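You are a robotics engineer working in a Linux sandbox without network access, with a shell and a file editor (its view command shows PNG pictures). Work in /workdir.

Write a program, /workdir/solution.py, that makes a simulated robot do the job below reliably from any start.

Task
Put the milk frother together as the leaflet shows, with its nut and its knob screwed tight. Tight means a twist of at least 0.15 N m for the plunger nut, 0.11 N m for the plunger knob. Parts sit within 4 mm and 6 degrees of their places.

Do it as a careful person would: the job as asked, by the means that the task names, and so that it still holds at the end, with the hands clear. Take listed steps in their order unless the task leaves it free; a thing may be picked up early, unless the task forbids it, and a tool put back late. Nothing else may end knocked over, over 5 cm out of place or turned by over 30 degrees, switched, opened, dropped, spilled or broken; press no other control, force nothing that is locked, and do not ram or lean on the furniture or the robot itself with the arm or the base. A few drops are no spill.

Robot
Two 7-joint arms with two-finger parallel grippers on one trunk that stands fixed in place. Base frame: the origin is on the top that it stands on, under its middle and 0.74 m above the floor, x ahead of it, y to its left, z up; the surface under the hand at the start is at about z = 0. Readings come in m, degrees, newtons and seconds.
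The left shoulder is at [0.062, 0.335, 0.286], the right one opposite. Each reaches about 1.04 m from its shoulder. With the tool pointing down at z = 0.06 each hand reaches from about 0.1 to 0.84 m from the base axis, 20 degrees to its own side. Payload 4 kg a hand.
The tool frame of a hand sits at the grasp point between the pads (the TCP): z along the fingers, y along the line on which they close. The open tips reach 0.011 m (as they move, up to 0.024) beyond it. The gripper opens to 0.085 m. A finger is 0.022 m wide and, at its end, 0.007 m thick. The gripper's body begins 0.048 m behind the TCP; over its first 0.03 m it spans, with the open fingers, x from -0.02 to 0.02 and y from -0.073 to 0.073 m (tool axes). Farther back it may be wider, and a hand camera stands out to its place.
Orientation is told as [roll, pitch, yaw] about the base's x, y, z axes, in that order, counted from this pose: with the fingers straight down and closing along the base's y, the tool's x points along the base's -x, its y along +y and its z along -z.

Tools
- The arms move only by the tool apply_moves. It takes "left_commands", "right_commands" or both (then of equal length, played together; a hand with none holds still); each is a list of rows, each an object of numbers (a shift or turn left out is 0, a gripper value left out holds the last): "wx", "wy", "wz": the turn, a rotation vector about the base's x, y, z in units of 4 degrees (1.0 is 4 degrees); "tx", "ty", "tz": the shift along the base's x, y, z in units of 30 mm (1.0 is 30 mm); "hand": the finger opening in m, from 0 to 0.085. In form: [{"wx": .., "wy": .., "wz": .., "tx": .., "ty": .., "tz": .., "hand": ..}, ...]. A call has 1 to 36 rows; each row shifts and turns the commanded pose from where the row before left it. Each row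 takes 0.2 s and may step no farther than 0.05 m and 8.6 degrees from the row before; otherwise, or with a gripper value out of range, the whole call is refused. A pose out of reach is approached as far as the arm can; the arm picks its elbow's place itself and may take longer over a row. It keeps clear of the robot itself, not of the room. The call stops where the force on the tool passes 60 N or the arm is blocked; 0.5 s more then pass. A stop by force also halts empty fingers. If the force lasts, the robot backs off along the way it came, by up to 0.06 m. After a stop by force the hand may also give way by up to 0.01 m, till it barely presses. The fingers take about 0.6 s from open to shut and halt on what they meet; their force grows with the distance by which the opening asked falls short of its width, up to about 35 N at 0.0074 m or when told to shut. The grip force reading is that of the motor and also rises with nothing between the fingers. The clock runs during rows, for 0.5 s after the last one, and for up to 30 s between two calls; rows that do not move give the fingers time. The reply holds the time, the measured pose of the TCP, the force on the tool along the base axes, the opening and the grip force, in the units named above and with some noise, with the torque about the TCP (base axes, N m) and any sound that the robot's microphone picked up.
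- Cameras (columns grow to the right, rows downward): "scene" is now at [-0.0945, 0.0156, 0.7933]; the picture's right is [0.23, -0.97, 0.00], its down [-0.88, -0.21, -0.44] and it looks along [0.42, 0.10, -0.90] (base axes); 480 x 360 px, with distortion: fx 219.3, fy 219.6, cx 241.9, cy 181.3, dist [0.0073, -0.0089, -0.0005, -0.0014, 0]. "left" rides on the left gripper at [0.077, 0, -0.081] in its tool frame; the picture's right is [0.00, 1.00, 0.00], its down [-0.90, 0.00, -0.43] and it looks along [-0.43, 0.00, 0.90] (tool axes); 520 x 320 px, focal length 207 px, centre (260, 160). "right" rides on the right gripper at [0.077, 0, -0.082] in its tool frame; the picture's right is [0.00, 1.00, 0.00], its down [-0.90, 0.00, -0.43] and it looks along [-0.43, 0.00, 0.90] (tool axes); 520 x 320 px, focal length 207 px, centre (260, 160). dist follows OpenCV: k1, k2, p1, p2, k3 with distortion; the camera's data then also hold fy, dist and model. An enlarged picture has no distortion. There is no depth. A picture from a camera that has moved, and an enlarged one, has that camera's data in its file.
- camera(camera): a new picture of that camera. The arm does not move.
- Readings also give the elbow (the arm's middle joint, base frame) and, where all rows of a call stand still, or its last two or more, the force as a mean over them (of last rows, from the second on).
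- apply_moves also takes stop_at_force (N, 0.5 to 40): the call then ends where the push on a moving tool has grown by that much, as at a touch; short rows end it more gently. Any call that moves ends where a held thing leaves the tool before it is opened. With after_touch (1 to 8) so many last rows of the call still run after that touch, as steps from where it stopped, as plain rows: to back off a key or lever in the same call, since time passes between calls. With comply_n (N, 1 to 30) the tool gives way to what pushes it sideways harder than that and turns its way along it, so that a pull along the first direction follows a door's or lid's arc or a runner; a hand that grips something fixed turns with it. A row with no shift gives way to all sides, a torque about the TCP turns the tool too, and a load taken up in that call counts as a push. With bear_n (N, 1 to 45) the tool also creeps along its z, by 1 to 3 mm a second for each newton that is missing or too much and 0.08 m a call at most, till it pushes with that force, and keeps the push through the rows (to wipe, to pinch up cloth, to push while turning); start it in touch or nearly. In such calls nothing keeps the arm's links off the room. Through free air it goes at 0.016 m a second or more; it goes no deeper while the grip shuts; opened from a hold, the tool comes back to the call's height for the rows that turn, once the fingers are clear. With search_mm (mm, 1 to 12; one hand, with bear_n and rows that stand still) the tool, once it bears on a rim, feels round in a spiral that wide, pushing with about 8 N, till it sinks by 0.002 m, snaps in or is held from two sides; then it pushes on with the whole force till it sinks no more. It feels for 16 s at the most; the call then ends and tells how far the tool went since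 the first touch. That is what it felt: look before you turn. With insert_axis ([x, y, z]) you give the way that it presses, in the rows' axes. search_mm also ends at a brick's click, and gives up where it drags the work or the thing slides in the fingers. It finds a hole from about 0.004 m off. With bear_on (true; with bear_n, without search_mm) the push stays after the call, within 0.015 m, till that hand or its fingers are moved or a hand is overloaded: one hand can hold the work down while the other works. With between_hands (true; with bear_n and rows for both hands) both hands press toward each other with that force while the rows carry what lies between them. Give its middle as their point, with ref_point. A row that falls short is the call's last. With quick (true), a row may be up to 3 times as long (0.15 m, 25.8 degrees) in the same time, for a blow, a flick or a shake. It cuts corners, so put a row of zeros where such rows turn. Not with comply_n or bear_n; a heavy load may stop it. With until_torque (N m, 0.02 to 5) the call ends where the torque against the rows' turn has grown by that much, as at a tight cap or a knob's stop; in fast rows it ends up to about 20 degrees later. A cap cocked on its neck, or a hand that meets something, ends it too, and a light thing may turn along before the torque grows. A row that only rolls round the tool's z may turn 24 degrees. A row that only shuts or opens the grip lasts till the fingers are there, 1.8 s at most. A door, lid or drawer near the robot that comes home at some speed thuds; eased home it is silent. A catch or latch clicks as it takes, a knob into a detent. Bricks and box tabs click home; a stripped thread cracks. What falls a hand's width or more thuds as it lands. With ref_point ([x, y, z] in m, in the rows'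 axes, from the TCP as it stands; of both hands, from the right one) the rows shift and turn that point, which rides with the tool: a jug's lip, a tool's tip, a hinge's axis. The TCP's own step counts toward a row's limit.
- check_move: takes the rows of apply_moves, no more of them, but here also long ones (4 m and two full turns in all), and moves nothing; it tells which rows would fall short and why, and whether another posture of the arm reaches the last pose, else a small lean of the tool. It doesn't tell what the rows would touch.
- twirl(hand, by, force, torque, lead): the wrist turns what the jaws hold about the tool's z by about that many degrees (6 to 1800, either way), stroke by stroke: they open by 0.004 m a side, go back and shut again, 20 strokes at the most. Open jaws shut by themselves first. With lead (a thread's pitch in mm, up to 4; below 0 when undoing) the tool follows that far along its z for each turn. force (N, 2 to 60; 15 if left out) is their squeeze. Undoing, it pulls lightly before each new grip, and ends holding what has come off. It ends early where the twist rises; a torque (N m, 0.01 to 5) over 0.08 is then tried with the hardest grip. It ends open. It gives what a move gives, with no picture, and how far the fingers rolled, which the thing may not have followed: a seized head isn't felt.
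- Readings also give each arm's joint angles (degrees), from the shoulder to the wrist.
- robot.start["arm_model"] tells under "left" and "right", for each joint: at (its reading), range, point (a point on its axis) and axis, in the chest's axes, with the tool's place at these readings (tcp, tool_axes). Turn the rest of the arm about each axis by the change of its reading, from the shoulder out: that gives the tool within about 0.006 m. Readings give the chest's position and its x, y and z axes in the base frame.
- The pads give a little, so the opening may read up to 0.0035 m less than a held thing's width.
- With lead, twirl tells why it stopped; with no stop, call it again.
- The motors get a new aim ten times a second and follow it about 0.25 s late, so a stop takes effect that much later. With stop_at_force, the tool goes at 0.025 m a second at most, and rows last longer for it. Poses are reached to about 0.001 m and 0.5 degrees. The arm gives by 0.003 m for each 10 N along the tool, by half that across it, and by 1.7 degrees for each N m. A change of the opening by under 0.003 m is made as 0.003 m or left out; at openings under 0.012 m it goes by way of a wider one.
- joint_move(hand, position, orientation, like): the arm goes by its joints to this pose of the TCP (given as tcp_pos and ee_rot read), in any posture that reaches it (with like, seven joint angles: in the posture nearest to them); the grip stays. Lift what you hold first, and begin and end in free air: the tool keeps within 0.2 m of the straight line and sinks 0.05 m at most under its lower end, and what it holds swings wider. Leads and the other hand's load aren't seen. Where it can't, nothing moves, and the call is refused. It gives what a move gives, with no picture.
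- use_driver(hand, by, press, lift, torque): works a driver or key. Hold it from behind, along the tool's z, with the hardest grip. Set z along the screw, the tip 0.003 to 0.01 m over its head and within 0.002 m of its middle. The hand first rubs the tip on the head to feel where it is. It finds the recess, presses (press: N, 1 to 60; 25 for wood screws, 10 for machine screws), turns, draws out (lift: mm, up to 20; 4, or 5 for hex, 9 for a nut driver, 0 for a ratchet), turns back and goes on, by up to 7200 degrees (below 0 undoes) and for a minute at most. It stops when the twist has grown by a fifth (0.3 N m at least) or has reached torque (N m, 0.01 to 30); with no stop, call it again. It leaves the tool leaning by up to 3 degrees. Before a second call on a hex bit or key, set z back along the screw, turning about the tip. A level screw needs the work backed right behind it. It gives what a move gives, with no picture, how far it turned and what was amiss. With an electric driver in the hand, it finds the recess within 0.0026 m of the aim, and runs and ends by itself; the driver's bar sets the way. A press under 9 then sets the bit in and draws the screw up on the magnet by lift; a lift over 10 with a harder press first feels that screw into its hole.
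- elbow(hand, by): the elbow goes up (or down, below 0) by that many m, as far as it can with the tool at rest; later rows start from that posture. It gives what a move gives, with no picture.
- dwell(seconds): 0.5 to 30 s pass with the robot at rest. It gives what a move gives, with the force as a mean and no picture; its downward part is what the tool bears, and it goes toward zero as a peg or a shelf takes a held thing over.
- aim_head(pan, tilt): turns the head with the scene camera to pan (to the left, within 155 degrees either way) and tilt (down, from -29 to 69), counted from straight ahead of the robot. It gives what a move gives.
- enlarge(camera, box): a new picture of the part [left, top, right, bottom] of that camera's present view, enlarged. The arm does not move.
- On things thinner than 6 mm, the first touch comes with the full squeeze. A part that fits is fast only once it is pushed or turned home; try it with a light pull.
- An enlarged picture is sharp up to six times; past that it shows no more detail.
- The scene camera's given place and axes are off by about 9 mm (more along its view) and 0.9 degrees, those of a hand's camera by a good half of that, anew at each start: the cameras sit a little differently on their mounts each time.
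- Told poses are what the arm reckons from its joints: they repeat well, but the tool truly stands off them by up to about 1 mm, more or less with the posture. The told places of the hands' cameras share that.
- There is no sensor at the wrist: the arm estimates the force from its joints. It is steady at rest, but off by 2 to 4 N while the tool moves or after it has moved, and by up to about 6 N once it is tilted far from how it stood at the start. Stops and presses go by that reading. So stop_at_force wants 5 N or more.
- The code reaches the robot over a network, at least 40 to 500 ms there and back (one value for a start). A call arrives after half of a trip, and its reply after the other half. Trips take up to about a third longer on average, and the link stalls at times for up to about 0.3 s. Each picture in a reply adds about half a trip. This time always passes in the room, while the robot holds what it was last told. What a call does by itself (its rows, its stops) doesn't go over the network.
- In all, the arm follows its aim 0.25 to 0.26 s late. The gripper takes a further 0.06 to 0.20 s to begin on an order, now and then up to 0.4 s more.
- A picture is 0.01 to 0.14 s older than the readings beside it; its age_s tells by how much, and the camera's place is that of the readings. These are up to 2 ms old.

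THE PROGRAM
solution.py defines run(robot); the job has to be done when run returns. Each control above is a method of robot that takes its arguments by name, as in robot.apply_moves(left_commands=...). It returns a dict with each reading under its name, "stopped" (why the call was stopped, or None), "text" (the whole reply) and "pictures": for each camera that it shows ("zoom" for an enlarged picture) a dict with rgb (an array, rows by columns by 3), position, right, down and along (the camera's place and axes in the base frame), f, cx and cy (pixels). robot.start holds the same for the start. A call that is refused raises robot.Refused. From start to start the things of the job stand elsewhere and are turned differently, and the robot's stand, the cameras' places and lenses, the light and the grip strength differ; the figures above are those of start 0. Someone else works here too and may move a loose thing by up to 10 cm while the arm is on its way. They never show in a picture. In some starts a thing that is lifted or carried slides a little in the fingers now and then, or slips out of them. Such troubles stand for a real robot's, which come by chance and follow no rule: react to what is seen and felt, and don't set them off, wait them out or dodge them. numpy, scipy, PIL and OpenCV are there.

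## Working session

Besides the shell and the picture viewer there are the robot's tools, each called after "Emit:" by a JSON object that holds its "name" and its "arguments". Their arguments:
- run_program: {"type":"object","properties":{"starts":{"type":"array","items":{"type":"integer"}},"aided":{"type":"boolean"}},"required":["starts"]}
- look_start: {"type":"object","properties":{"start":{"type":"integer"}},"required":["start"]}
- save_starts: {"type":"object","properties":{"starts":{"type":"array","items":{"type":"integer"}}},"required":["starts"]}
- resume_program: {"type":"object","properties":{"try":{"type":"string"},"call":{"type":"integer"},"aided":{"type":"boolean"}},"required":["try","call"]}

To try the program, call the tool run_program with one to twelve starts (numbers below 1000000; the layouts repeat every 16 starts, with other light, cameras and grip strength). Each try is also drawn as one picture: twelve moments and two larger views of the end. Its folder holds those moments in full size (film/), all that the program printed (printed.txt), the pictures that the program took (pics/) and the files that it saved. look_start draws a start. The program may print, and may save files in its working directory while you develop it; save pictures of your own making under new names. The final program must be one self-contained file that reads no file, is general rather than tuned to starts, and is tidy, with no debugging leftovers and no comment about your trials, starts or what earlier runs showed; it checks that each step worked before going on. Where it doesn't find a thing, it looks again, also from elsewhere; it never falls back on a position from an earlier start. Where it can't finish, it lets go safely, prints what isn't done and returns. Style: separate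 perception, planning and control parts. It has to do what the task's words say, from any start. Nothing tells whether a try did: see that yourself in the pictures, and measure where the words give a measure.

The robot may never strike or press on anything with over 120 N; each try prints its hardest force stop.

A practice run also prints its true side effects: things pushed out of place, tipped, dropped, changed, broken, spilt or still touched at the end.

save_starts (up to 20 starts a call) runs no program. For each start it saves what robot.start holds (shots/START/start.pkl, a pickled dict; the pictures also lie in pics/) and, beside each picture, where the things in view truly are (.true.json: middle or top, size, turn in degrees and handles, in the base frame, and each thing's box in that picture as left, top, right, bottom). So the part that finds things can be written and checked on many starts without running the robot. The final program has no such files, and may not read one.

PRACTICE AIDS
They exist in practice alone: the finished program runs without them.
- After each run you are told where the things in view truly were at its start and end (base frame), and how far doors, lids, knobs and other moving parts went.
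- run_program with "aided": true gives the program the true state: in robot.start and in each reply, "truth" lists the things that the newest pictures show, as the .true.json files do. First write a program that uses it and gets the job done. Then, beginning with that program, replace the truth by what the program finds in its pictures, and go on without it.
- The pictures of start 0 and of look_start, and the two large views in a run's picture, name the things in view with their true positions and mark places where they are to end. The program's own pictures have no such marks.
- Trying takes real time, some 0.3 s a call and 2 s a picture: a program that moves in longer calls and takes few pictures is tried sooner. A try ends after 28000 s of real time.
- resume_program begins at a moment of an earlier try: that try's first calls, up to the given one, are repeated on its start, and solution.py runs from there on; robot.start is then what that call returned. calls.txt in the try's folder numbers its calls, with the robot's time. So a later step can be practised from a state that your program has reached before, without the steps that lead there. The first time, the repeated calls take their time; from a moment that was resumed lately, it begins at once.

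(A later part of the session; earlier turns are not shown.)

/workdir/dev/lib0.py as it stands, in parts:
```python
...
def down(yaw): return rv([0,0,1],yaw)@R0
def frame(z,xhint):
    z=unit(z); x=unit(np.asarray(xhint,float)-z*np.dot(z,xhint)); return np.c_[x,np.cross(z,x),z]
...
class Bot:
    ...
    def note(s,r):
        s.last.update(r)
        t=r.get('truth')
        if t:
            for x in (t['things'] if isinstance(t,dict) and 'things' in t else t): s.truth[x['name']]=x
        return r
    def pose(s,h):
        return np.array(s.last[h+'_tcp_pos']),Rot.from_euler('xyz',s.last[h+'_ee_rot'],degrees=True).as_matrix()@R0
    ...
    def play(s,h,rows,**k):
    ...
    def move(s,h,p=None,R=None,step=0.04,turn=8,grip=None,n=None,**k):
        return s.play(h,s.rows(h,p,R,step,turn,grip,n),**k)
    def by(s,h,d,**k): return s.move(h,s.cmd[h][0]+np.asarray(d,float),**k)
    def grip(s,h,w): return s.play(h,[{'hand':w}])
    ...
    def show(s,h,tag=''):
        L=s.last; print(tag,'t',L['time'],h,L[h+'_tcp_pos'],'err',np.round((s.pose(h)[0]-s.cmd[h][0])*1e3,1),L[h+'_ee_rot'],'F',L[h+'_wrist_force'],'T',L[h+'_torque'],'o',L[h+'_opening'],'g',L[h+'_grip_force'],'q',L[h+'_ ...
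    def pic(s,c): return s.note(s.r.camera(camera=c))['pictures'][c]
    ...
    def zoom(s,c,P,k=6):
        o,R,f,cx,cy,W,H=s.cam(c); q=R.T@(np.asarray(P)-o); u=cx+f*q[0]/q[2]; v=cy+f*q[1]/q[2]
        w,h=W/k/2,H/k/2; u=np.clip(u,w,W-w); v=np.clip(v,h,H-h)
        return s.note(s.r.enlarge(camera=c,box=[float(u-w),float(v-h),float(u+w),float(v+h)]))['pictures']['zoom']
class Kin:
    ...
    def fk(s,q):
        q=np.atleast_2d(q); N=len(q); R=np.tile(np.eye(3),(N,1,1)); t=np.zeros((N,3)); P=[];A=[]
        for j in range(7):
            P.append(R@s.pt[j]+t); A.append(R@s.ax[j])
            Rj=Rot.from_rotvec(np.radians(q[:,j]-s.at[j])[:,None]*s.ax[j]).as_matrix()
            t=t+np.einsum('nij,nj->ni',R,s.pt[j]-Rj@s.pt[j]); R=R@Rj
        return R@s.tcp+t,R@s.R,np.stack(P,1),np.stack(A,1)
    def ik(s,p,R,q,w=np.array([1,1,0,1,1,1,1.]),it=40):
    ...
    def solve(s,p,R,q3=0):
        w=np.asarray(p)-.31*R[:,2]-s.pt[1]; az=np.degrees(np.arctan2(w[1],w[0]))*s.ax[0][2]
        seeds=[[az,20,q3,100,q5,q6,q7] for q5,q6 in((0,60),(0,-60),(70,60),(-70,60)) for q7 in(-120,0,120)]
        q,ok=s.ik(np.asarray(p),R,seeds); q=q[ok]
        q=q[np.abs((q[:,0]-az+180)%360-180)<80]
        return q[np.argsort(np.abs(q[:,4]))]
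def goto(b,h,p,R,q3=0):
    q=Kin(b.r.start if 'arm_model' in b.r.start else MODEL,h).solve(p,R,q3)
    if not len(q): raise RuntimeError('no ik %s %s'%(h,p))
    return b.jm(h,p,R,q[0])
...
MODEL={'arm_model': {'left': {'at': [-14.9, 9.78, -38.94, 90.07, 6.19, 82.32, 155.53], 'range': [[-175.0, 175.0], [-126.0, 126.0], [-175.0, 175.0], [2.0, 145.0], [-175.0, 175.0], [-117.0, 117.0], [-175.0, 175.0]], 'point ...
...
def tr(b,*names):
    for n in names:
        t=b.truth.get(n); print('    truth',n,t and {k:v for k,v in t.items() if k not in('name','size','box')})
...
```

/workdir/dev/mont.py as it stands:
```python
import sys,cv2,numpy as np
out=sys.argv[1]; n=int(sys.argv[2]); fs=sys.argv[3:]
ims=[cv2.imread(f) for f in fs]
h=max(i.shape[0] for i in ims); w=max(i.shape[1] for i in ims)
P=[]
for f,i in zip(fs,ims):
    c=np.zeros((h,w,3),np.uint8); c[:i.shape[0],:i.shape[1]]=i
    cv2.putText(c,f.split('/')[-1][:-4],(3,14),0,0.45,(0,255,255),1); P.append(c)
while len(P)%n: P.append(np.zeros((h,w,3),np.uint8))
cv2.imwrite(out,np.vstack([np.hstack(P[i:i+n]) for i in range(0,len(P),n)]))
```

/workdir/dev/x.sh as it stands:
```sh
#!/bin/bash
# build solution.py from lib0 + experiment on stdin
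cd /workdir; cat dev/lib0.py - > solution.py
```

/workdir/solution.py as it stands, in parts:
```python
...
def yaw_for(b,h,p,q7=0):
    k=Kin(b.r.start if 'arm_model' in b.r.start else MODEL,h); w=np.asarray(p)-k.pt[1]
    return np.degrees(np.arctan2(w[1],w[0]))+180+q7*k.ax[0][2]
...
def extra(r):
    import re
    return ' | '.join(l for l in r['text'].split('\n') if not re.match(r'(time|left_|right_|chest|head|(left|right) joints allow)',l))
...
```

```bash
cd /workdir; tail -3 runs/007_start4/calls.txt; python3 - <<'E'
exec(open('/workdir/dev/lib0.py').read())
k=Kin(MODEL,'right')
for az in (45,60,75):
  for tilt in (0,10):
    a,t=np.radians([az,tilt]); R=frame([np.cos(a)*np.cos(t),np.sin(a)*np.cos(t),-np.sin(t)],[0,0,1])
    for back in (0.012,0.07):
      for q3 in (0,30,-30):
        q=k.solve(np.array([.316,.148,.15])-back*R[:,2],R,q3)
        print(az,tilt,back,q3,np.round(q[:1]), np.round(k.fk(q[:1])[2][0,[3,5]],2).tolist() if len(q) else '')
E
```

```text
68 115.5 s apply_moves
69 116.7 s apply_moves
70 116.9 s enlarge
45 0 0.012 0 [[  83.   70.    0.  137.  -42. -111.  -18.]] [[0.11, 0.06, 0.43], [0.09, -0.08, 0.15]]
45 0 0.012 30 [[108.  75.  30. 138. -46. -88. -42.]] [[-0.06, 0.06, 0.39], [0.09, -0.08, 0.15]]
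45 0 0.012 -30 [] 
45 0 0.07 0 [[  93.   75.    0.  144.  -55. -115.  -31.]] [[0.04, 0.08, 0.4], [0.05, -0.12, 0.15]]
45 0 0.07 30 [[119.  81.  30. 145. -55. -85. -51.]] [[-0.14, 0.04, 0.35], [0.05, -0.12, 0.15]]
45 0 0.07 -30 [] 
45 10 0.012 0 [[ 83.  59.   0. 140. -37. -96. -12.]] [[0.11, 0.03, 0.5], [0.09, -0.08, 0.21]]
45 10 0.012 30 [[106.  63.  30. 141. -35. -79. -34.]] [[-0.04, 0.04, 0.47], [0.09, -0.08, 0.21]]
45 10 0.012 -30 [[  60.   66.  -30.  140.  -32. -112.   12.]] [[0.26, -0.0, 0.46], [0.09, -0.08, 0.21]]
45 10 0.07 0 [] 
45 10 0.07 30 [] 
45 10 0.07 -30 [] 
60 0 0.012 0 [] 
60 0 0.012 30 [[  90.   79.   30.  143.  -23. -116.  -42.]] [[0.07, 0.08, 0.36], [0.16, -0.13, 0.15]]
60 0 0.012 -30 [] 
60 0 0.07 0 [] 
60 0 0.07 30 [] 
60 0 0.07 -30 [] 
60 10 0.012 0 [] 
60 10 0.012 30 [] 
60 10 0.012 -30 [[  41.   69.  -30.  145.    2. -108.   29.]] [[0.36, -0.08, 0.44], [0.16, -0.13, 0.21]]
60 10 0.07 0 [] 
60 10 0.07 30 [] 
60 10 0.07 -30 [] 
75 0 0.012 0 [[  44.   71.    0.  139.   35. -115.   17.]] [[0.35, -0.06, 0.42], [0.23, -0.16, 0.15]]
75 0 0.012 30 [] 
75 0 0.012 -30 [[ 18.  79. -30. 138.  42. -94.  45.]] [[0.45, -0.21, 0.37], [0.23, -0.16, 0.15]]
75 0 0.07 0 [] 
75 0 0.07 30 [] 
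75 0 0.07 -30 [] 
75 10 0.012 0 [[ 44.  60.   0. 142.  31. -99.  11.]] [[0.32, -0.08, 0.5], [0.23, -0.16, 0.21]]
75 10 0.012 30 [[  67.   64.   30.  143.   26. -113.  -15.]] [[0.21, 0.02, 0.46], [0.23, -0.16, 0.21]]
75 10 0.012 -30 [[ 21.  67. -30. 142.  30. -85.  36.]] [[0.42, -0.2, 0.46], [0.23, -0.16, 0.21]]
75 10 0.07 0 [] 
75 10 0.07 30 [] 
75 10 0.07 -30 [] 
```

```bash
cd /workdir; python3 - <<'E'
exec(open('/workdir/dev/lib0.py').read())
k=Kin(MODEL,'right')
for az in (45,60,75):
  for tilt in (25,35):
    a,t=np.radians([az,tilt]); R=frame([np.cos(a)*np.cos(t),np.sin(a)*np.cos(t),-np.sin(t)],[0,0,-1])
    for back in (0.012,0.06):
      for q3 in (0,-25):
        q=k.solve(np.array([.316,.148,.15])-back*R[:,2],R,q3)
        print(az,tilt,back,q3,np.round(q[:1]), np.round(k.fk(q[:1])[2][0,[3,5]],2).tolist() if len(q) else '')
E
```

```text
45 25 0.012 0 [[ 79.  42.   0. 139. 146.  65.  -0.]] [[0.12, -0.06, 0.6], [0.11, -0.06, 0.29]]
45 25 0.012 -25 [[  61.   45.  -25.  138.  -39.  -76. -166.]] [[0.21, -0.07, 0.58], [0.11, -0.06, 0.29]]
45 25 0.06 0 [] 
45 25 0.06 -25 [[  67.   41.  -25.  144.  -45.  -78. -169.]] [[0.17, -0.08, 0.61], [0.08, -0.09, 0.31]]
45 35 0.012 0 [[  76.   33.    0.  134.  -38.  -44. -170.]] [[0.12, -0.11, 0.64], [0.13, -0.04, 0.33]]
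45 35 0.012 -25 [[  58.   36.  -25.  133.  -46.  -54. -156.]] [[0.2, -0.13, 0.63], [0.13, -0.04, 0.33]]
45 35 0.06 0 [[  81.   26.    0.  139.  -45.  -43. -167.]] [[0.09, -0.15, 0.66], [0.1, -0.07, 0.36]]
45 35 0.06 -25 [[  62.   29.  -25.  138.  -52.  -52. -156.]] [[0.16, -0.16, 0.66], [0.1, -0.07, 0.36]]
60 25 0.012 0 [] 
60 25 0.012 -25 [[  45.   46.  -25.  143.  -11.  -73. -162.]] [[0.27, -0.12, 0.58], [0.17, -0.1, 0.29]]
60 25 0.06 0 [] 
60 25 0.06 -25 [] 
60 35 0.012 0 [] 
60 35 0.012 -25 [[  45.   35.  -25.  137.  -17.  -47. -160.]] [[0.23, -0.17, 0.63], [0.18, -0.08, 0.33]]
60 35 0.06 0 [] 
60 35 0.06 -25 [[  45.   27.  -25.  143.  -17.  -45. -163.]] [[0.2, -0.2, 0.66], [0.16, -0.11, 0.36]]
75 25 0.012 0 [[  47.   42.    0.  141. -153.   67.    1.]] [[0.25, -0.13, 0.6], [0.24, -0.13, 0.29]]
75 25 0.012 -25 [[  29.   45.  -25.  140.   19.  -60. -161.]] [[0.32, -0.19, 0.58], [0.24, -0.13, 0.29]]
75 25 0.06 0 [] 
75 25 0.06 -25 [] 
75 35 0.012 0 [[ 50.  32.   0. 135.  30. -44. 172.]] [[0.21, -0.16, 0.64], [0.25, -0.11, 0.33]]
75 35 0.012 -25 [[  31.   35.  -25.  135.   16.  -38. -167.]] [[0.27, -0.21, 0.63], [0.25, -0.11, 0.33]]
75 35 0.06 0 [[ 46.  25.   0. 140.  36. -43. 170.]] [[0.19, -0.2, 0.67], [0.24, -0.14, 0.36]]
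75 35 0.06 -25 [[  27.   28.  -25.  140.   23.  -37. -174.]] [[0.24, -0.25, 0.66], [0.24, -0.14, 0.36]]
```

```bash
cd /workdir; cat >> dev/lib0.py <<'E'
def side(az,tilt,up=-1):
    a,t=np.radians([az,tilt]); return frame([np.cos(a)*np.cos(t),np.sin(a)*np.cos(t),-np.sin(t)],[0,0,up])
def spin(b,h,deg,dz=0,per=20,**k):
    n=int(np.ceil(abs(deg)/per)); z=b.cmd[h][1][:,2]*(deg/n/4)
    return b.play(h,[{'wx':z[0],'wy':z[1],'wz':z[2],'tz':dz/n/.03}]*n,**k)
E
dev/x.sh <<'E'
def run(robot):
    b=Bot(robot); A,B='left','right'; print(list(robot.start)); b.note(robot.dwell(seconds=.5)); b.cmd={h:b.pose(h) for h in(A,B)}
    J=np.array([.3158,.148,0])
    b.move(A,J+[0,0,.22],down(100)); spin(b,A,120); b.show(A)
    b.move(A,J+[0,0,.16],step=.02); b.play(A,[{}]); b.grip(A,0); b.show(A)
    b.by(A,[0,0,.08],step=.02); b.show(A); b.pic(A); tr(b,'plunger','plunger nut','fine sieve')
    R=side(52,32); N=J+[0,0,.146]
    b.grip(B,.05)
    goto(b,B,N-.06*R[:,2]+[0,0,.1],R,-25); b.show(B)
    b.move(B,N-.06*R[:,2]); b.show(B); b.pic(B); b.zoom(B,N,4); b.pic('scene')
    b.move(B,N-.015*R[:,2],step=.015); b.show(B); b.zoom(B,N,4)
    b.grip(B,0); b.show(B); b.show(A); b.zoom(B,N,4); tr(b,'plunger','plunger nut','fine sieve')
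    b.by(A,[0,0,.001]); b.show(A); b.show(B)
    for i in range(4):
        spin(b,A,-60); b.show(A); b.show(B); b.zoom(B,N,4); tr(b,'plunger','plunger nut','fine sieve')
E
```

```text
(no output)
```

Emit:
{"name": "resume_program", "arguments": {"try": "runs/007_start4", "call": 70, "aided": true}}

```text
start 4: the program crashed; ended at 130 s after 10 calls; force stops 0; side effects: fr rod is still touched; picture: runs/008_start4/film.png
truly, at the start (base frame, m): frother jug middle [0.329, 0.135, 0.063], turned -135.0 degrees; plunger middle [0.419, 0.179, 0.085], turned -135.0 degrees; coarse sieve middle [0.483, 0.243, 0.016], turned -135.0 degrees; fine sieve middle [0.437, 0.322, 0.016], turned 56.0 degrees; sieve spacer middle [0.365, 0.294, 0.016], turned 131.0 degrees; frother lid middle [0.275, 0.032, 0.024], turned -101.0 degrees; plunger nut middle [0.24, -0.062, 0.017], turned -123.0 degrees; plunger knob middle [0.137, -0.082, 0.013], turned 140.0 degrees; frother leaflet middle [0.514, -0.048, 0.133], turned -141.0 degrees; green board middle [0.315, 0.148, 0.005], turned -135.0 degrees
truly, at the end (base frame, m): frother jug middle [0.329, 0.135, 0.063], turned -135.0 degrees; plunger middle [0.316, 0.148, 0.169], turned -135.0 degrees; coarse sieve middle [0.316, 0.148, 0.104], turned -139.0 degrees; fine sieve middle [0.316, 0.148, 0.126], turned 56.0 degrees; sieve spacer middle [0.316, 0.148, 0.115], turned 107.0 degrees; frother lid middle [0.275, 0.032, 0.024], turned -101.0 degrees; plunger nut middle [0.316, 0.148, 0.144], turned -130.0 degrees; plunger knob middle [0.137, -0.082, 0.013], turned 140.0 degrees; green board middle [0.315, 0.148, 0.005], turned -135.0 degrees; frother leaflet middle [0.514, -0.048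, 0.133], turned -141.0 degrees
['stopped', 'text', 'time', 'left_tcp_pos', 'left_ee_rot', 'left_wrist_force', 'left_torque', 'left_opening', 'left_grip_force', 'left_joint angles', 'left_elbow', 'right_tcp_pos', 'right_ee_rot', 'right_wrist_force', 'right_torque', 'right_opening', 'right_grip_force', 'right_joint angles', 'right_elbow', 'chest position', 'chest axes', 'head pan, tilt', '2.00 times; it has an f, cx and cy of its own', 'truth', 'pictures', 'arm_model']
 t 121.5 left [0.3167, 0.1476, 0.2201] err [ 0.9 -0.4  0.1] [-0.3, -0.3, -20.0] F [-0.9, -0.9, 1.9] T [0.1, -0.07, 0.03] o 0.0463 g 0.0 q [-25.1, 38.2, -93.3, 115.1, 40.6, 72.1, 116.5]
 t 125.0 left [0.316, 0.1477, 0.1598] err [ 0.2 -0.3 -0.2] [-0.1, -0.1, -19.8] F [-0.4, -1.3, 2.0] T [0.07, -0.05, -0.01] o 0.0056 g 22.5 q [-19.5, 41.6, -84.4, 121.3, 47.6, 63.5, 110.9]
 t 126.8 left [0.3166, 0.1476, 0.2404] err [ 0.8 -0.4  0.4] [-0.1, 0.0, -19.7] F [1.1, -0.4, -0.9] T [0.14, 0.13, -0.02] o 0.0056 g 22.3 q [-26.2, 36.9, -95.1, 112.3, 38.2, 75.2, 118.2]
    truth plunger {'centre': [0.316, 0.148, 0.169], 'yaw': -135.0, 'tilt': 0, 'foot_top_z': [0.094, 0.244]}
    truth plunger nut {'centre': [0.316, 0.148, 0.144], 'yaw': -130.0, 'tilt': 0, 'foot_top_z': [0.137, 0.151]}
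    truth fine sieve {'centre': [0.316, 0.148, 0.126], 'yaw': 56.0, 'tilt': 0, 'foot_top_z': [0.12, 0.131]}
Traceback (most recent call last):
  File "solution.py", line 121, in run
    goto(b,B,N-.06*R[:,2]+[0,0,.1],R,-25); b.show(B)
    ~~~~^^^^^^^^^^^^^^^^^^^^^^^^^^^^^^^^^
  File "solution.py", line 94, in goto
    return b.jm(h,p,R,q[0])
           ~~~~^^^^^^^^^^^^
  File "solution.py", line 46, in jm
    r=s.note(s.r.joint_move(hand=h,position=[float(a) for a in p],orientation=[float(a) for a in rpy(R)],**k)); s.cmd[h]=np.array(p,float),R; return r
             ~~~~~~~~~~~~~~^^^^^^^^^^^^^^^^^^^^^^^^^^^^^^^^^^^^^^^^^^^^^^^^^^^^^^^^^^^^^^^^^^^^^^^^^^^^^^^^^^
Refused: it found no way there; nothing moved
```

```bash
cd /workdir; ls -l --time-style=full-iso runs/007_start4/solution.py runs/007_start4/film.png runs/007_start4/pics/000_left.png; dev/x.sh <<'E'
import time
def run(robot):
    b=Bot(robot); A,B='left','right'; log=[]
    def rec(tag,h=A):
        log.append((tag,h,b.last[h+'_joint angles'],b.cmd[h],b.last['time'])); print(tag,b.last['time'],b.last[h+'_joint angles'],np.round((b.pose(h)[0]-b.cmd[h][0])*1e3,1))
    t0=time.time()
    b.move(B,[.3,-.3,.36]); 
    p=np.array([.33,.17,.25]); y=yaw_for(b,A,p,0)
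    b.move(A,[.4,.3,.33]); goto(b,A,p,down(y)); rec('jm')
    b.play(A,[{}]*10); rec('still')
    for i in range(6): spin(b,A,20); rec('roll20')
    b.play(A,[{}]*10); rec('still')
    for i in range(2): spin(b,A,-60); rec('roll-60')
    for i in range(2): spin(b,A,-60,per=6); rec('roll-60 slow')
    b.note(robot.elbow(hand=A,by=.3)); rec('elbow')
    b.play(A,[{}]*10); rec('still')
    goto(b,A,p,down(y)); rec('jm')
    for d in([.1,0,0],[0,.15,0],[0,0,-.05],[0,.15,0],[0,0,.15],[-.1,-.3,0],[0,-.1,0],[0,.1,-.1]):
        b.by(A,d); rec(str(d))
    goto(b,A,p,down(y)); rec('jm')
    r=b.note(robot.twirl(hand=A,by=200)); rec('twirl'); print(extra(r),b.last[A+'_ee_rot'],b.last[A+'_opening'])
    r=b.note(robot.twirl(hand=A,by=-400)); rec('twirl'); print(extra(r),b.last[A+'_ee_rot'],b.last[A+'_opening'])
    print(robot.check_move(left_commands=[{'tx':2}])['text'])
    print(robot.check_move(left_commands=[{'tx':2},{'tx':-8},{'tx':-3}]))
    pickle.dump(log,open('log.pkl','wb')); print(time.time()-t0)
E
```

```text
-rw-r--r-- 1 agent agent 1300614 1970-01-01 00:00:00.000000000 +0000 runs/007_start4/film.png
-rw-r--r-- 1 agent agent  241797 1970-01-01 00:00:00.000000000 +0000 runs/007_start4/pics/000_left.png
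-rw-r--r-- 1 agent agent    9049 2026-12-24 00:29:24.686372028 +0000 runs/007_start4/solution.py
```

Emit:
{"name": "run_program", "arguments": {"starts": [4], "aided": true}}

```text
start 4: the program ran to its end; ended at 69 s after 31 calls; force stops 0; side effects: none; picture: runs/009_start4/film.png
truly, at the start (base frame, m): frother jug middle [0.329, 0.135, 0.063], turned -135.0 degrees; plunger middle [0.419, 0.179, 0.085], turned -135.0 degrees; coarse sieve middle [0.483, 0.243, 0.016], turned -135.0 degrees; fine sieve middle [0.437, 0.322, 0.016], turned 56.0 degrees; sieve spacer middle [0.365, 0.294, 0.016], turned 131.0 degrees; frother lid middle [0.275, 0.032, 0.024], turned -101.0 degrees; plunger nut middle [0.24, -0.062, 0.017], turned -123.0 degrees; plunger knob middle [0.137, -0.082, 0.013], turned 140.0 degrees; frother leaflet middle [0.514, -0.048, 0.133], turned -141.0 degrees; green board middle [0.315, 0.148, 0.005], turned -135.0 degrees
truly, at the end (base frame, m): frother jug middle [0.329, 0.135, 0.063], turned -135.0 degrees; plunger middle [0.419, 0.179, 0.085], turned -135.0 degrees; coarse sieve middle [0.483, 0.243, 0.016], turned -135.0 degrees; fine sieve middle [0.437, 0.322, 0.016], turned 56.0 degrees; sieve spacer middle [0.365, 0.294, 0.016], turned 131.0 degrees; frother lid middle [0.275, 0.032, 0.024], turned -101.0 degrees; plunger nut middle [0.24, -0.062, 0.017], turned -123.0 degrees; plunger knob middle [0.137, -0.082, 0.013], turned 140.0 degrees; green board middle [0.315, 0.148, 0.005], turned -135.0 degrees; frother leaflet middle [0.514, -0.048, 0.133], turned -141.0 degrees
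.4, 104.1, -1.5, 64.0, 31.8] [ 0.1 -0.4  0.4]
[0, 0, -0.05] 51.0 [6.1, 15.6, 6.1, 109.9, -2.1, 54.6, 32.5] [ 0.1  0.3 -0.3]
[0, 0.15, 0] 53.2 [-11.0, 18.6, 12.9, 105.7, -5.0, 56.3, 57.5] [-0.1 -0.9 -0.3]
[0, 0, 0.15] 55.5 [-10.6, 11.3, 13.1, 86.1, -2.6, 82.8, 55.3] [-0.2  0.2 -0.9]
[-0.1, -0.3, 0] 58.6 [18.4, 0.7, -11.9, 97.8, 0.1, 81.4, 1.2] [0.3 0.7 0.5]
[0, -0.1, 0] 59.9 [28.4, 9.7, -18.6, 88.4, 3.2, 82.5, -15.6] [ 0.4 -0.2  0.1]
[0, 0.1, -0.1] 62.2 [18.1, 5.3, -13.4, 112.3, 1.4, 62.4, -0.5] [ 0.4 -0.5  0.6]
jm 63.6 [24.2, 5.1, -6.7, 112.5, 0.6, 62.5, 0.3] [ 0.4 -0.4  0.5]
twirl 66.4 [24.2, 5.1, -6.7, 112.5, 0.6, 62.5, 0.3] [ 0.4 -0.4  0.4]
fingers rolled: 0.0 | strokes: 0 | stopped: the jaws are shut, and hold nothing [0.0, 0.0, 148.5] 0.0
twirl 68.7 [24.2, 5.1, -6.7, 112.5, 0.6, 62.5, 0.3] [ 0.4 -0.4  0.4]
fingers rolled: 0.0 | strokes: 0 | stopped: the jaws are shut, and hold nothing [0.0, 0.0, 148.5] 0.0
every row is in reach
{'stopped': None, 'text': 'every row is in reach', 'every row is in reach': '', 'truth': [{'name': 'frother jug', 'centre': [0.329, 0.135, 0.063], 'size': [0.078, 0.116, 0.105], 'yaw': -135.0, 'tilt': 0, 'foot_top_z': [0.01, 0.115]}, {'name': 'plunger', 'centre': [0.419, 0.179, 0.085], 'size': [0.066, 0.066, 0.15], 'yaw': -135.0, 'tilt': 0, 'foot_top_z': [0.01, 0.16]}, {'name': 'coarse sieve', 'centre': [0.483, 0.243, 0.016], 'size': [0.068, 0.068, 0.011], 'yaw': -135.0, 'tilt': 0, 'foot_top_z': [0.01, 0.021]}, {'name': 'fine sieve', 'centre': [0.437, 0.322, 0.016], 'size': [0.068, 0.068, 0.011], 'yaw': 56.0, 'tilt': 0, 'foot_top_z': [0.01, 0.021]}, {'name': 'sieve spacer', 'centre': [0.365, 0.294, 0.016], 'size': [0.018, 0.018, 0.011], 'yaw': 131.0, 'tilt': 0, 'foot_top_z': [0.01, 0.021]}, {'name': 'frother lid', 'centre': [0.275, 0.032, 0.024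], 'size': [0.082, 0.082, 0.027], 'yaw': -101.0, 'tilt': 0, 'foot_top_z': [0.01, 0.037]}, {'name': 'plunger nut', 'centre': [0.24, -0.062, 0.017], 'size': [0.026, 0.026, 0.014], 'yaw': -123.0, 'tilt': 0, 'foot_top_z': [0.01, 0.024]}, {'name': 'plunger knob', 'centre': [0.137, -0.082, 0.013], 'size': [0.03, 0.03, 0.026], 'yaw': 140.0, 'tilt': 0, 'foot_top_z': [0.0, 0.026]}, {'name': 'green board', 'centre': [0.315, 0.148, 0.005], 'size': [0.46, 0.21, 0.01], 'yaw': -135.0, 'tilt': 0, 'foot_top_z': [0.0, 0.01]}, {'name': 'frother leaflet', 'centre': [0.514, -0.048, 0.133], 'size': [0.42, 0.193, 0.265], 'yaw': -141.0, 'tilt': 0, 'foot_top_z': [0.0, 0.265]}], 'pictures': {}}
87.70969319343567
```

```bash
cd /workdir; ls runs/009*; cat runs/009*/printed.txt | cut -c1-700 | head -14
```

```text
calls.txt
film
film.png
log.pkl
pics
printed.txt
solution.py
jm 14.3 [31.9, 4.7, 1.5, 112.9, 0.1, 62.4, 1.0] [-0.2  0.3 -0.1]
still 17.1 [31.9, 4.7, 1.5, 112.9, 0.1, 62.4, 1.0] [-0.2  0.3 -0.1]
roll20 18.1 [18.6, 5.2, -13.0, 112.5, 1.6, 62.4, 19.3] [-0.1  0.2 -0.1]
roll20 19.2 [8.0, 6.0, -24.4, 112.1, 2.7, 62.5, 38.1] [ 0.1  0.3 -0.1]
roll20 20.2 [-2.9, 6.9, -36.9, 111.9, 4.8, 62.5, 55.9] [-0.4  0.   0.2]
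roll20 21.3 [-14.2, 8.8, -50.2, 111.7, 7.7, 62.7, 72.7] [-0.4  0.1  0. ]
roll20 22.3 [-25.4, 12.8, -65.6, 111.4, 13.1, 63.7, 86.1] [-0.2  0.1  0.2]
roll20 23.2 [-32.6, 20.8, -80.7, 111.3, 22.5, 66.6, 95.2] [0.3 0.2 0.2]
still 25.9 [-32.5, 20.8, -80.5, 111.3, 22.4, 66.7, 95.1] [0.2 0.3 0.2]
roll-60 27.5 [-7.0, 7.9, -41.6, 111.5, 5.8, 62.8, 54.5] [ 0.6 -0.1 -0.2]
roll-60 29.2 [24.2, 5.0, -6.7, 112.6, 0.7, 62.5, 0.1] [0.  0.  0.3]
roll-60 slow 31.9 [27.2, 4.8, -3.3, 112.9, 0.1, 62.2, -58.8] [-0.3  0.3 -0.3]
roll-60 slow 34.7 [30.5, 4.9, 0.0, 112.8, 0.2, 62.4, -119.0] [ 0.2  0.2 -0.1]
elbow 35.7 [30.5, 4.9, 0.0, 112.7, 0.2, 62.4, -118.8] [ 0.2  0.2 -0.1]
```

```bash
cd /workdir; cat > dev/t1.py <<'E'
exec(open('/workdir/dev/lib0.py').read())
log=pickle.load(open('runs/009_start4/log.pkl','rb'))
k=Kin(pickle.load(open('shots/4/start.pkl','rb')),'left')
def sim(q,c0,c1,w,n=30):
    rvv=Rot.from_matrix(c1[1]@c0[1].T).as_rotvec()
    for i in range(1,n+1):
        q,ok=k.ik(c0[0]+(c1[0]-c0[0])*i/n,Rot.from_rotvec(rvv*i/n).as_matrix()@c0[1],q,w=w,it=5)
    return q[0]
for a,b in zip(log,log[1:]):
    if b[0][0]=='[' or 'slow' in b[0]:
        q=sim(a[2],a[3],b[3],np.ones(7))
        print(b[0],np.round(np.array(b[2])-a[2],1),'pred',np.round(q-a[2],1),'t',round(b[4]-a[4],1))
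    else: print(b[0],b[2],round(b[4]-a[4],1))
E
python3 dev/t1.py | tail -18
```

```text
roll-60 [-7.0, 7.9, -41.6, 111.5, 5.8, 62.8, 54.5] 1.6
roll-60 [24.2, 5.0, -6.7, 112.6, 0.7, 62.5, 0.1] 1.7
roll-60 slow [  3.   -0.2   3.4   0.3  -0.6  -0.3 -58.9] pred [  3.6  -0.1   3.8   0.1  -0.4  -0.1 -59.3] t 2.7
roll-60 slow [  3.3   0.1   3.3  -0.1   0.1   0.2 -60.2] pred [  3.7   0.    3.7  -0.1  -0.1   0.2 -60. ] t 2.8
elbow [30.5, 4.9, 0.0, 112.7, 0.2, 62.4, -118.8] 1.0
still [30.5, 4.9, 0.0, 112.7, 0.2, 62.4, -118.8] 2.7
jm [28.6, 4.8, -2.0, 112.8, 0.2, 62.3, 0.9] 6.9
[0.1, 0, 0] [ -5.   11.4   2.7 -14.4  -0.5   3.2   7.7] pred [ -4.6  11.3   2.9 -14.4  -0.5   3.2   7.7] t 1.5
[0, 0.15, 0] [-17.   -4.3   5.7   5.7  -1.2  -1.5  23.2] pred [-16.5  -4.3   6.2   5.8  -1.3  -1.5  23.3] t 2.3
[0, 0, -0.05] [-0.5  3.7 -0.3  5.8 -0.6 -9.4  0.7] pred [-0.2  3.6 -0.2  5.7 -0.5 -9.2  0.6] t 1.9
[0, 0.15, 0] [-17.1   3.    6.8  -4.2  -2.9   1.7  25. ] pred [-18.4   3.    5.   -4.4  -2.1   1.7  24.3] t 2.2
[0, 0, 0.15] [  0.4  -7.3   0.2 -19.6   2.4  26.5  -2.2] pred [  1.   -7.3   0.8 -19.7   2.3  26.7  -2.2] t 2.3
[-0.1, -0.3, 0] [ 29.  -10.6 -25.   11.7   2.7  -1.4 -54.1] pred [ 29.5 -10.5 -24.8  11.8   2.8  -1.4 -54.4] t 3.1
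[0, -0.1, 0] [ 10.    9.   -6.7  -9.4   3.1   1.1 -16.8] pred [ 10.2   8.9  -6.5  -9.3   2.9   1.  -16.7] t 1.3
[0, 0.1, -0.1] [-10.3  -4.4   5.2  23.9  -1.8 -20.1  15.1] pred [-10.2  -4.4   5.3  24.   -1.8 -20.1  15.1] t 2.3
jm [24.2, 5.1, -6.7, 112.5, 0.6, 62.5, 0.3] 1.4
twirl [24.2, 5.1, -6.7, 112.5, 0.6, 62.5, 0.3] 2.8
twirl [24.2, 5.1, -6.7, 112.5, 0.6, 62.5, 0.3] 2.3
```

```bash
cd /workdir; sed -i 's/def spin(b,h,deg,dz=0,per=20/def spin(b,h,deg,dz=0,per=10/' dev/lib0.py; dev/x.sh <<'E'
def run(robot):
    b=Bot(robot); A,B='left','right'; b.note(robot.dwell(seconds=.5)); b.cmd={h:b.pose(h) for h in(A,B)}
    J=np.array([.3158,.148,0])
    b.move(A,J+[0.03,0.1,.25],down(100)); spin(b,A,100); b.show(A)
    R=side(50,32); N=J+[0,0,.146]
    b.grip(B,.05)
    goto(b,B,N-.06*R[:,2]+[0,0,.03],R,-25); b.show(B)
    b.move(B,N-.06*R[:,2]); b.show(B)
    b.move(A,J+[0,0,.25])
    b.move(A,J+[0,0,.16],step=.02); b.play(A,[{}]); b.grip(A,0); b.show(A)
    b.by(A,[0,0,.08],step=.02); b.show(A); b.pic(B); tr(b,'plunger','plunger nut','fine sieve')
    b.pic('scene')
    b.move(B,N-.015*R[:,2],step=.015); b.show(B); b.zoom(B,N,4)
    b.grip(B,0); b.show(B); b.show(A); b.zoom(B,N,4); tr(b,'plunger','plunger nut','fine sieve')
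    b.by(A,[0,0,.001]); b.show(A); b.show(B)
    for i in range(4):
        spin(b,A,-60); b.show(A); b.show(B); b.zoom(B,N,4); tr(b,'plunger','plunger nut')
E
```

```text
(no output)
```

Emit:
{"name": "resume_program", "arguments": {"try": "runs/007_start4", "call": 70, "aided": true}}

```text
start 4: the program ran to its end; ended at 165 s after 26 calls; force stops 0; side effects: fr rod is still touched; fr nut is still touched; picture: runs/010_start4/film.png
truly, at the start (base frame, m): frother jug middle [0.329, 0.135, 0.063], turned -135.0 degrees; plunger middle [0.419, 0.179, 0.085], turned -135.0 degrees; coarse sieve middle [0.483, 0.243, 0.016], turned -135.0 degrees; fine sieve middle [0.437, 0.322, 0.016], turned 56.0 degrees; sieve spacer middle [0.365, 0.294, 0.016], turned 131.0 degrees; frother lid middle [0.275, 0.032, 0.024], turned -101.0 degrees; plunger nut middle [0.24, -0.062, 0.017], turned -123.0 degrees; plunger knob middle [0.137, -0.082, 0.013], turned 140.0 degrees; frother leaflet middle [0.514, -0.048, 0.133], turned -141.0 degrees; green board middle [0.315, 0.148, 0.005], turned -135.0 degrees
truly, at the end (base frame, m): frother jug middle [0.329, 0.135, 0.063], turned -135.0 degrees; plunger middle [0.317, 0.148, 0.171], turned 101.0 degrees; coarse sieve middle [0.316, 0.147, 0.105], turned 87.0 degrees; fine sieve middle [0.316, 0.147, 0.127], turned -77.0 degrees; sieve spacer middle [0.316, 0.147, 0.116], turned -26.0 degrees; frother lid middle [0.275, 0.032, 0.024], turned -101.0 degrees; plunger nut middle [0.316, 0.147, 0.145], turned -131.0 degrees; plunger knob middle [0.137, -0.082, 0.013], turned 140.0 degrees; green board middle [0.315, 0.148, 0.005], turned -135.0 degrees; frother leaflet middle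 [0.514, -0.048, 0.133], turned -141.0 degrees
, 0.1542] err [ 0.1 -0.2  0.3] [-0.2, -58.0, 50.0] F [-0.7, -0.1, 2.4] T [-0.27, 0.03, 0.1] o 0.026 g 23.9 q [55.4, 38.1, -24.4, 137.5, -34.4, -59.3, -160.8]
 t 158.1 left [0.3159, 0.1481, 0.2416] err [0.1 0.1 0.6] [-0.3, -0.1, 60.1] F [-0.7, 0.2, -1.4] T [0.01, 0.02, -0.05] o 0.0052 g 22.7 q [23.7, 5.7, -12.7, 113.7, 1.6, 60.4, 82.9]
 t 158.1 right [0.3077, 0.1377, 0.1541] err [ 0.1 -0.6  0.2] [0.1, -58.1, 49.7] F [0.3, 0.5, 3.1] T [-0.17, -0.01, 0.01] o 0.026 g 23.7 q [55.2, 38.2, -24.5, 137.6, -34.1, -59.6, -161.1]
    truth plunger {'centre': [0.316, 0.147, 0.171], 'yaw': -76.0, 'tilt': 1, 'foot_top_z': [0.095, 0.246]}
    truth plunger nut {'centre': [0.316, 0.147, 0.145], 'yaw': -131.0, 'tilt': 1, 'foot_top_z': [0.138, 0.153]}
 t 160.4 left [0.3161, 0.1482, 0.2416] err [0.3 0.2 0.6] [0.1, 0.0, 120.1] F [-0.7, 1.3, -2.7] T [0.0, 0.33, -0.03] o 0.0056 g 22.4 q [27.2, 5.7, -8.6, 113.6, 0.9, 60.8, 23.7]
 t 160.4 right [0.3081, 0.1378, 0.1539] err [ 0.5 -0.5 -0. ] [0.4, -57.8, 49.4] F [2.6, 0.8, 3.3] T [-0.32, 0.16, -0.02] o 0.026 g 24.0 q [55.0, 38.1, -24.5, 137.5, -34.1, -59.0, -161.0]
    truth plunger {'centre': [0.317, 0.147, 0.171], 'yaw': -17.0, 'tilt': 0, 'foot_top_z': [0.095, 0.246]}
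    truth plunger nut {'centre': [0.317, 0.147, 0.145], 'yaw': -131.0, 'tilt': 0, 'foot_top_z': [0.138, 0.152]}
 t 162.6 left [0.3159, 0.1478, 0.2421] err [ 0.1 -0.2  1.1] [0.1, 0.0, -179.7] F [-2.9, 1.0, -1.4] T [-0.28, 0.13, 0.01] o 0.0056 g 22.0 q [30.9, 5.5, -4.6, 113.6, 0.4, 60.8, -36.0]
 t 162.6 right [0.3084, 0.1383, 0.1541] err [0.8 0.  0.2] [0.1, -57.9, 49.7] F [2.1, 2.6, 1.6] T [-0.45, 0.0, -0.24] o 0.026 g 23.9 q [55.1, 38.1, -24.5, 137.4, -34.2, -59.1, -160.9]
    truth plunger {'centre': [0.317, 0.147, 0.171], 'yaw': 42.0, 'tilt': 0, 'foot_top_z': [0.096, 0.246]}
    truth plunger nut {'centre': [0.317, 0.147, 0.145], 'yaw': -131.0, 'tilt': 0, 'foot_top_z': [0.138, 0.152]}
 t 164.9 left [0.3164, 0.1473, 0.242] err [ 0.6 -0.7  1. ] [-0.1, -0.3, -120.0] F [-1.9, 0.3, -2.2] T [-0.19, -0.04, 0.04] o 0.0056 g 21.9 q [34.3, 5.6, -0.6, 113.6, -0.3, 60.9, -94.9]
 t 164.9 right [0.3076, 0.1382, 0.1538] err [-0.  -0.1 -0.1] [0.0, -57.8, 49.8] F [1.2, 3.0, 0.7] T [-0.27, -0.05, -0.22] o 0.026 g 23.7 q [55.2, 38.0, -24.5, 137.4, -34.3, -58.9, -160.8]
    truth plunger {'centre': [0.317, 0.148, 0.171], 'yaw': 101.0, 'tilt': 1, 'foot_top_z': [0.095, 0.247]}
    truth plunger nut {'centre': [0.316, 0.147, 0.145], 'yaw': -131.0, 'tilt': 1, 'foot_top_z': [0.138, 0.152]}
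```

```bash
cd /workdir; head -16 runs/010_start4/printed.txt | cut -c1-220; P=runs/010_start4/pics; python3 dev/mont.py dev/m.png 3 $(ls $P/*.png | grep -v 000_ | tail -8 | sed -n '1,4p;6p;8p')
```

```text
 t 122.5 left [0.3461, 0.2476, 0.2504] err [ 0.3 -0.4  0.4] [-0.1, 0.1, -0.1] F [0.8, 1.6, 1.4] T [-0.17, 0.18, 0.07] o 0.0463 g 0.0 q [6.2, 3.0, -9.9, 114.7, 0.4, 62.4, 163.8]
 t 141.4 right [0.283, 0.1089, 0.2079] err [-0.1 -0.1  0.1] [-0.3, -57.9, 50.1] F [0.4, 2.3, -0.6] T [-0.04, -0.02, -0.01] o 0.0504 g 0.1 q [55.8, 25.3, -27.2, 141.4, -42.5, -52.0, -157.3]
 t 142.3 right [0.2834, 0.109, 0.1775] err [ 0.3 -0.  -0.3] [-0.2, -58.0, 50.0] F [-0.6, 1.2, 0.6] T [-0.28, -0.01, -0.03] o 0.05 g 0.0 q [56.7, 32.5, -27.0, 142.9, -38.9, -59.8, -161.3]
 t 149.2 left [0.3161, 0.1487, 0.1609] err [0.3 0.7 0.9] [-0.2, 0.0, 0.0] F [-1.3, 0.5, -0.3] T [0.0, -0.16, -0.01] o 0.0052 g 22.3 q [21.7, 13.8, -15.8, 122.5, 5.2, 44.2, 139.2]
 t 150.8 left [0.3162, 0.1482, 0.2409] err [0.4 0.2 0.9] [-0.2, 0.0, 0.0] F [-0.4, -0.6, -1.5] T [0.12, -0.03, -0.02] o 0.0052 g 22.7 q [19.5, 6.1, -17.0, 113.5, 1.9, 60.5, 142.7]
    truth plunger {'centre': [0.315, 0.148, 0.17], 'yaw': -135.0, 'tilt': 0, 'foot_top_z': [0.095, 0.245]}
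    truth plunger nut {'centre': [0.315, 0.148, 0.145], 'yaw': -130.0, 'tilt': 0, 'foot_top_z': [0.138, 0.152]}
    truth fine sieve {'centre': [0.315, 0.148, 0.127], 'yaw': 56.0, 'tilt': 0, 'foot_top_z': [0.121, 0.132]}
 t 152.8 right [0.308, 0.1373, 0.1537] err [ 0.4 -1.  -0.2] [-0.3, -57.9, 50.0] F [0.3, 0.3, 1.7] T [-0.31, 0.06, 0.01] o 0.05 g 0.1 q [55.3, 38.1, -24.4, 137.5, -34.4, -59.3, -160.8]
 t 154.9 right [0.3076, 0.1381, 0.1538] err [-0.  -0.2 -0.1] [-0.3, -57.9, 50.0] F [-0.6, 0.0, 1.3] T [-0.27, 0.03, 0.08] o 0.026 g 24.2 q [55.4, 38.2, -24.4, 137.5, -34.4, -59.3, -160.8]
 t 154.9 left [0.3164, 0.148, 0.2409] err [ 0.6 -0.   0.9] [-0.3, -0.1, 0.0] F [0.5, -1.4, -0.1] T [0.1, -0.04, -0.01] o 0.0052 g 22.6 q [19.5, 6.1, -16.9, 113.6, 1.8, 60.4, 142.7]
    truth plunger {'centre': [0.316, 0.147, 0.17], 'yaw': -135.0, 'tilt': 1, 'foot_top_z': [0.094, 0.246]}
    truth plunger nut {'centre': [0.316, 0.147, 0.145], 'yaw': -131.0, 'tilt': 1, 'foot_top_z': [0.138, 0.152]}
    truth fine sieve {'centre': [0.317, 0.147, 0.127], 'yaw': 56.0, 'tilt': 1, 'foot_top_z': [0.121, 0.133]}
 t 156.2 left [0.3164, 0.148, 0.2414] err [ 0.6 -0.   0.4] [-0.2, -0.1, 0.0] F [0.6, -1.3, -1.2] T [0.12, -0.05, -0.01] o 0.0052 g 22.4 q [19.5, 6.1, -16.9, 113.5, 1.9, 60.5, 142.7]
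 t 156.2 right [0.3077, 0.1381, 0.1542] err [ 0.1 -0.2  0.3] [-0.2, -58.0, 50.0] F [-0.7, -0.1, 2.4] T [-0.27, 0.03, 0.1] o 0.026 g 23.9 q [55.4, 38.1, -24.4, 137.5, -34.4, -59.3, -160.8]
```

View /workdir/dev/m.png

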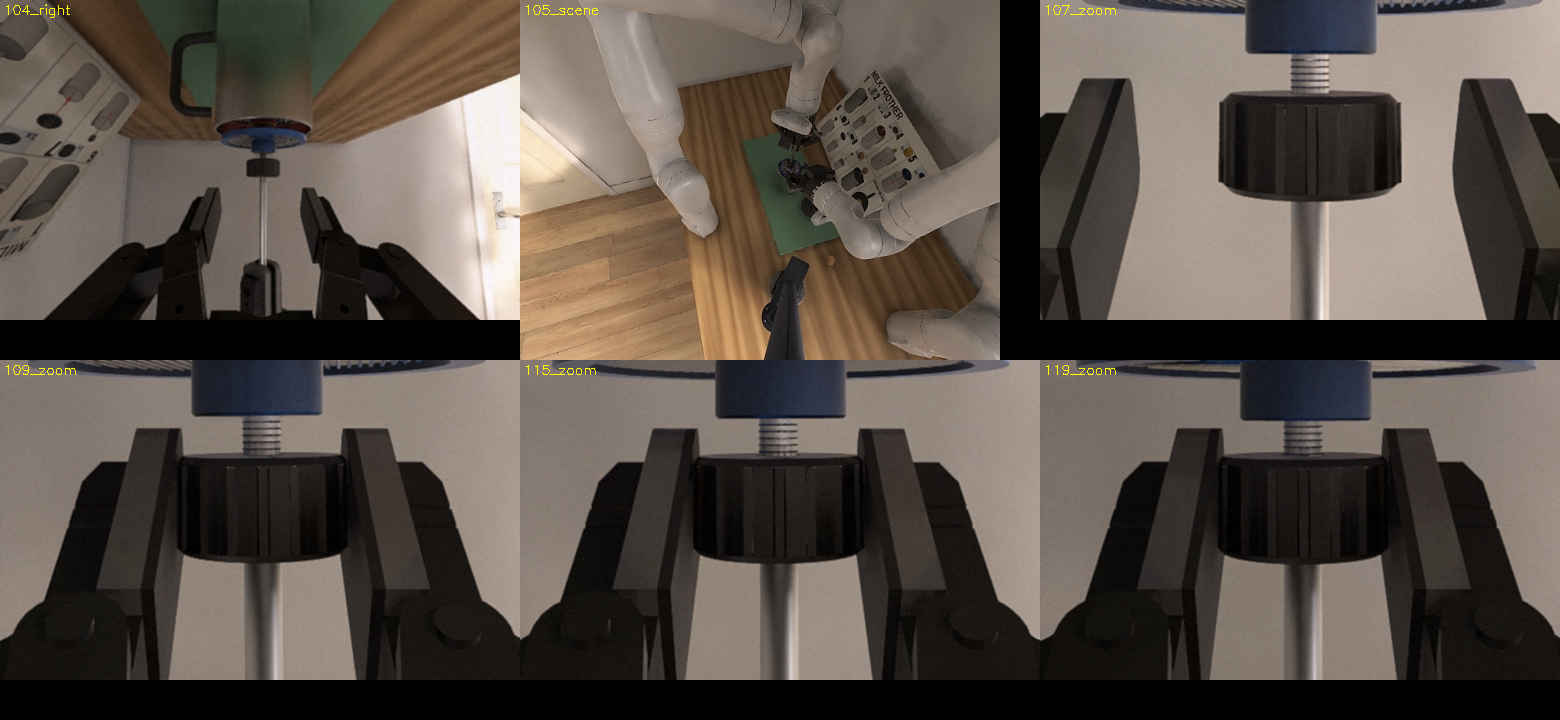

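```bash
cd /workdir; tail -2 runs/010_start4/calls.txt; dev/x.sh <<'E'
def run(robot):
    b=Bot(robot); A,B='left','right'; b.note(robot.dwell(seconds=.5)); b.cmd={h:b.pose(h) for h in(A,B)}
    N=np.array([.3158,.148,.146])
    for by in(-720,-720,-720,-200):
        r=b.note(robot.twirl(hand=A,by=by,force=30,torque=.25,lead=-1)); print(extra(r)); b.cmd[A]=b.pose(A)
        b.show(A); b.show(B); b.zoom(B,N,4); tr(b,'plunger','plunger nut','fine sieve')
    b.grip(A,0); b.show(A); b.show(B)
    for i in range(6):
        spin(b,A,-8); b.show(A); b.show(B); b.zoom(B,N,4); tr(b,'plunger','plunger nut')
E
```

```text
95 164.9 s apply_moves
96 165.1 s enlarge
```

Emit:
{"name": "resume_program", "arguments": {"try": "runs/010_start4", "call": 96, "aided": true}}

```text
start 4: the program ran to its end; ended at 404 s after 22 calls; force stops 0; side effects: fr rod is still touched; fr nut is still touched; picture: runs/011_start4/film.png
truly, at the start (base frame, m): frother jug middle [0.329, 0.135, 0.063], turned -135.0 degrees; plunger middle [0.419, 0.179, 0.085], turned -135.0 degrees; coarse sieve middle [0.483, 0.243, 0.016], turned -135.0 degrees; fine sieve middle [0.437, 0.322, 0.016], turned 56.0 degrees; sieve spacer middle [0.365, 0.294, 0.016], turned 131.0 degrees; frother lid middle [0.275, 0.032, 0.024], turned -101.0 degrees; plunger nut middle [0.24, -0.062, 0.017], turned -123.0 degrees; plunger knob middle [0.137, -0.082, 0.013], turned 140.0 degrees; frother leaflet middle [0.514, -0.048, 0.133], turned -141.0 degrees; green board middle [0.315, 0.148, 0.005], turned -135.0 degrees
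truly, at the end (base frame, m): frother jug middle [0.329, 0.135, 0.063], turned -135.0 degrees; plunger middle [0.315, 0.151, 0.188], turned -155.0 degrees; coarse sieve middle [0.316, 0.15, 0.122], turned -176.0 degrees; fine sieve middle [0.315, 0.15, 0.144], turned 19.0 degrees; sieve spacer middle [0.315, 0.15, 0.133], turned 71.0 degrees; frother lid middle [0.275, 0.032, 0.024], turned -101.0 degrees; plunger nut middle [0.315, 0.151, 0.157], turned -131.0 degrees; plunger knob middle [0.137, -0.082, 0.013], turned 140.0 degrees; green board middle [0.315, 0.148, 0.005], turned -135.0 degrees; frother leaflet middle [0.514, -0.048, 0.133], turned -141.0 degrees
, 'tilt': 0, 'foot_top_z': [0.113, 0.263]}
    truth plunger nut {'centre': [0.315, 0.151, 0.157], 'yaw': -131.0, 'tilt': 0, 'foot_top_z': [0.15, 0.164]}
 t 399.5 left [0.3156, 0.1495, 0.2521] err [ 0.4 -0.1 -0.2] [-0.1, -1.0, -77.0] F [1.7, 0.8, 1.5] T [0.0, 0.1, -0.08] o 0.0056 g 23.3 q [26.3, 4.4, -8.4, 112.9, -0.1, 62.1, -137.7]
 t 399.5 right [0.307, 0.142, 0.1655] err [-0.8  3.8 11.5] [0.2, -58.1, 49.9] F [-0.8, 0.1, -1.3] T [-0.07, 0.0, 0.17] o 0.026 g 24.2 q [55.0, 36.1, -25.0, 136.8, -35.4, -57.0, -159.6]
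    truth plunger {'centre': [0.316, 0.151, 0.188], 'yaw': -155.0, 'tilt': 0, 'foot_top_z': [0.113, 0.263]}
    truth plunger nut {'centre': [0.316, 0.151, 0.157], 'yaw': -131.0, 'tilt': 0, 'foot_top_z': [0.15, 0.164]}
 t 400.8 left [0.3156, 0.1493, 0.2524] err [ 0.4 -0.3  0.1] [-0.1, -0.7, -69.0] F [3.8, 1.5, 0.5] T [-0.05, 0.12, 0.0] o 0.0056 g 22.5 q [27.0, 4.4, -8.1, 112.8, 0.2, 62.3, -146.1]
 t 400.8 right [0.3068, 0.142, 0.1658] err [-1.   3.8 11.8] [0.3, -58.2, 49.8] F [-2.1, -0.4, -1.3] T [0.09, 0.04, 0.18] o 0.026 g 24.3 q [55.0, 36.1, -25.0, 136.9, -35.3, -57.2, -159.7]
    truth plunger {'centre': [0.315, 0.151, 0.188], 'yaw': -155.0, 'tilt': 0, 'foot_top_z': [0.113, 0.263]}
    truth plunger nut {'centre': [0.315, 0.151, 0.157], 'yaw': -131.0, 'tilt': 0, 'foot_top_z': [0.15, 0.164]}
 t 402.0 left [0.3159, 0.1498, 0.2523] err [0.7 0.2 0. ] [-0.3, -1.0, -60.5] F [0.7, 1.6, 1.7] T [0.01, -0.33, -0.03] o 0.0056 g 22.1 q [27.2, 4.2, -7.5, 113.0, -0.2, 62.0, -154.1]
 t 402.0 right [0.3069, 0.1418, 0.1656] err [-0.9  3.6 11.6] [0.2, -58.1, 49.9] F [-2.5, -0.7, -1.2] T [0.04, 0.07, 0.1] o 0.026 g 23.9 q [55.0, 36.1, -25.0, 136.8, -35.4, -57.0, -159.6]
    truth plunger {'centre': [0.315, 0.151, 0.188], 'yaw': -155.0, 'tilt': 0, 'foot_top_z': [0.113, 0.263]}
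    truth plunger nut {'centre': [0.315, 0.151, 0.157], 'yaw': -131.0, 'tilt': 0, 'foot_top_z': [0.15, 0.164]}
 t 403.3 left [0.3157, 0.1499, 0.2525] err [0.5 0.3 0.2] [-0.3, -0.7, -52.6] F [2.1, 0.7, 0.2] T [0.29, -0.07, -0.07] o 0.0056 g 22.0 q [27.8, 4.3, -7.1, 112.9, 0.1, 62.2, -162.3]
 t 403.3 right [0.3068, 0.1418, 0.1657] err [-1.   3.6 11.7] [0.1, -58.1, 49.9] F [-2.8, -0.8, -1.3] T [0.05, 0.02, 0.06] o 0.026 g 24.0 q [55.1, 36.1, -25.0, 136.8, -35.5, -57.1, -159.6]
    truth plunger {'centre': [0.315, 0.151, 0.188], 'yaw': -155.0, 'tilt': 0, 'foot_top_z': [0.113, 0.263]}
    truth plunger nut {'centre': [0.315, 0.151, 0.157], 'yaw': -131.0, 'tilt': 0, 'foot_top_z': [0.15, 0.164]}
```

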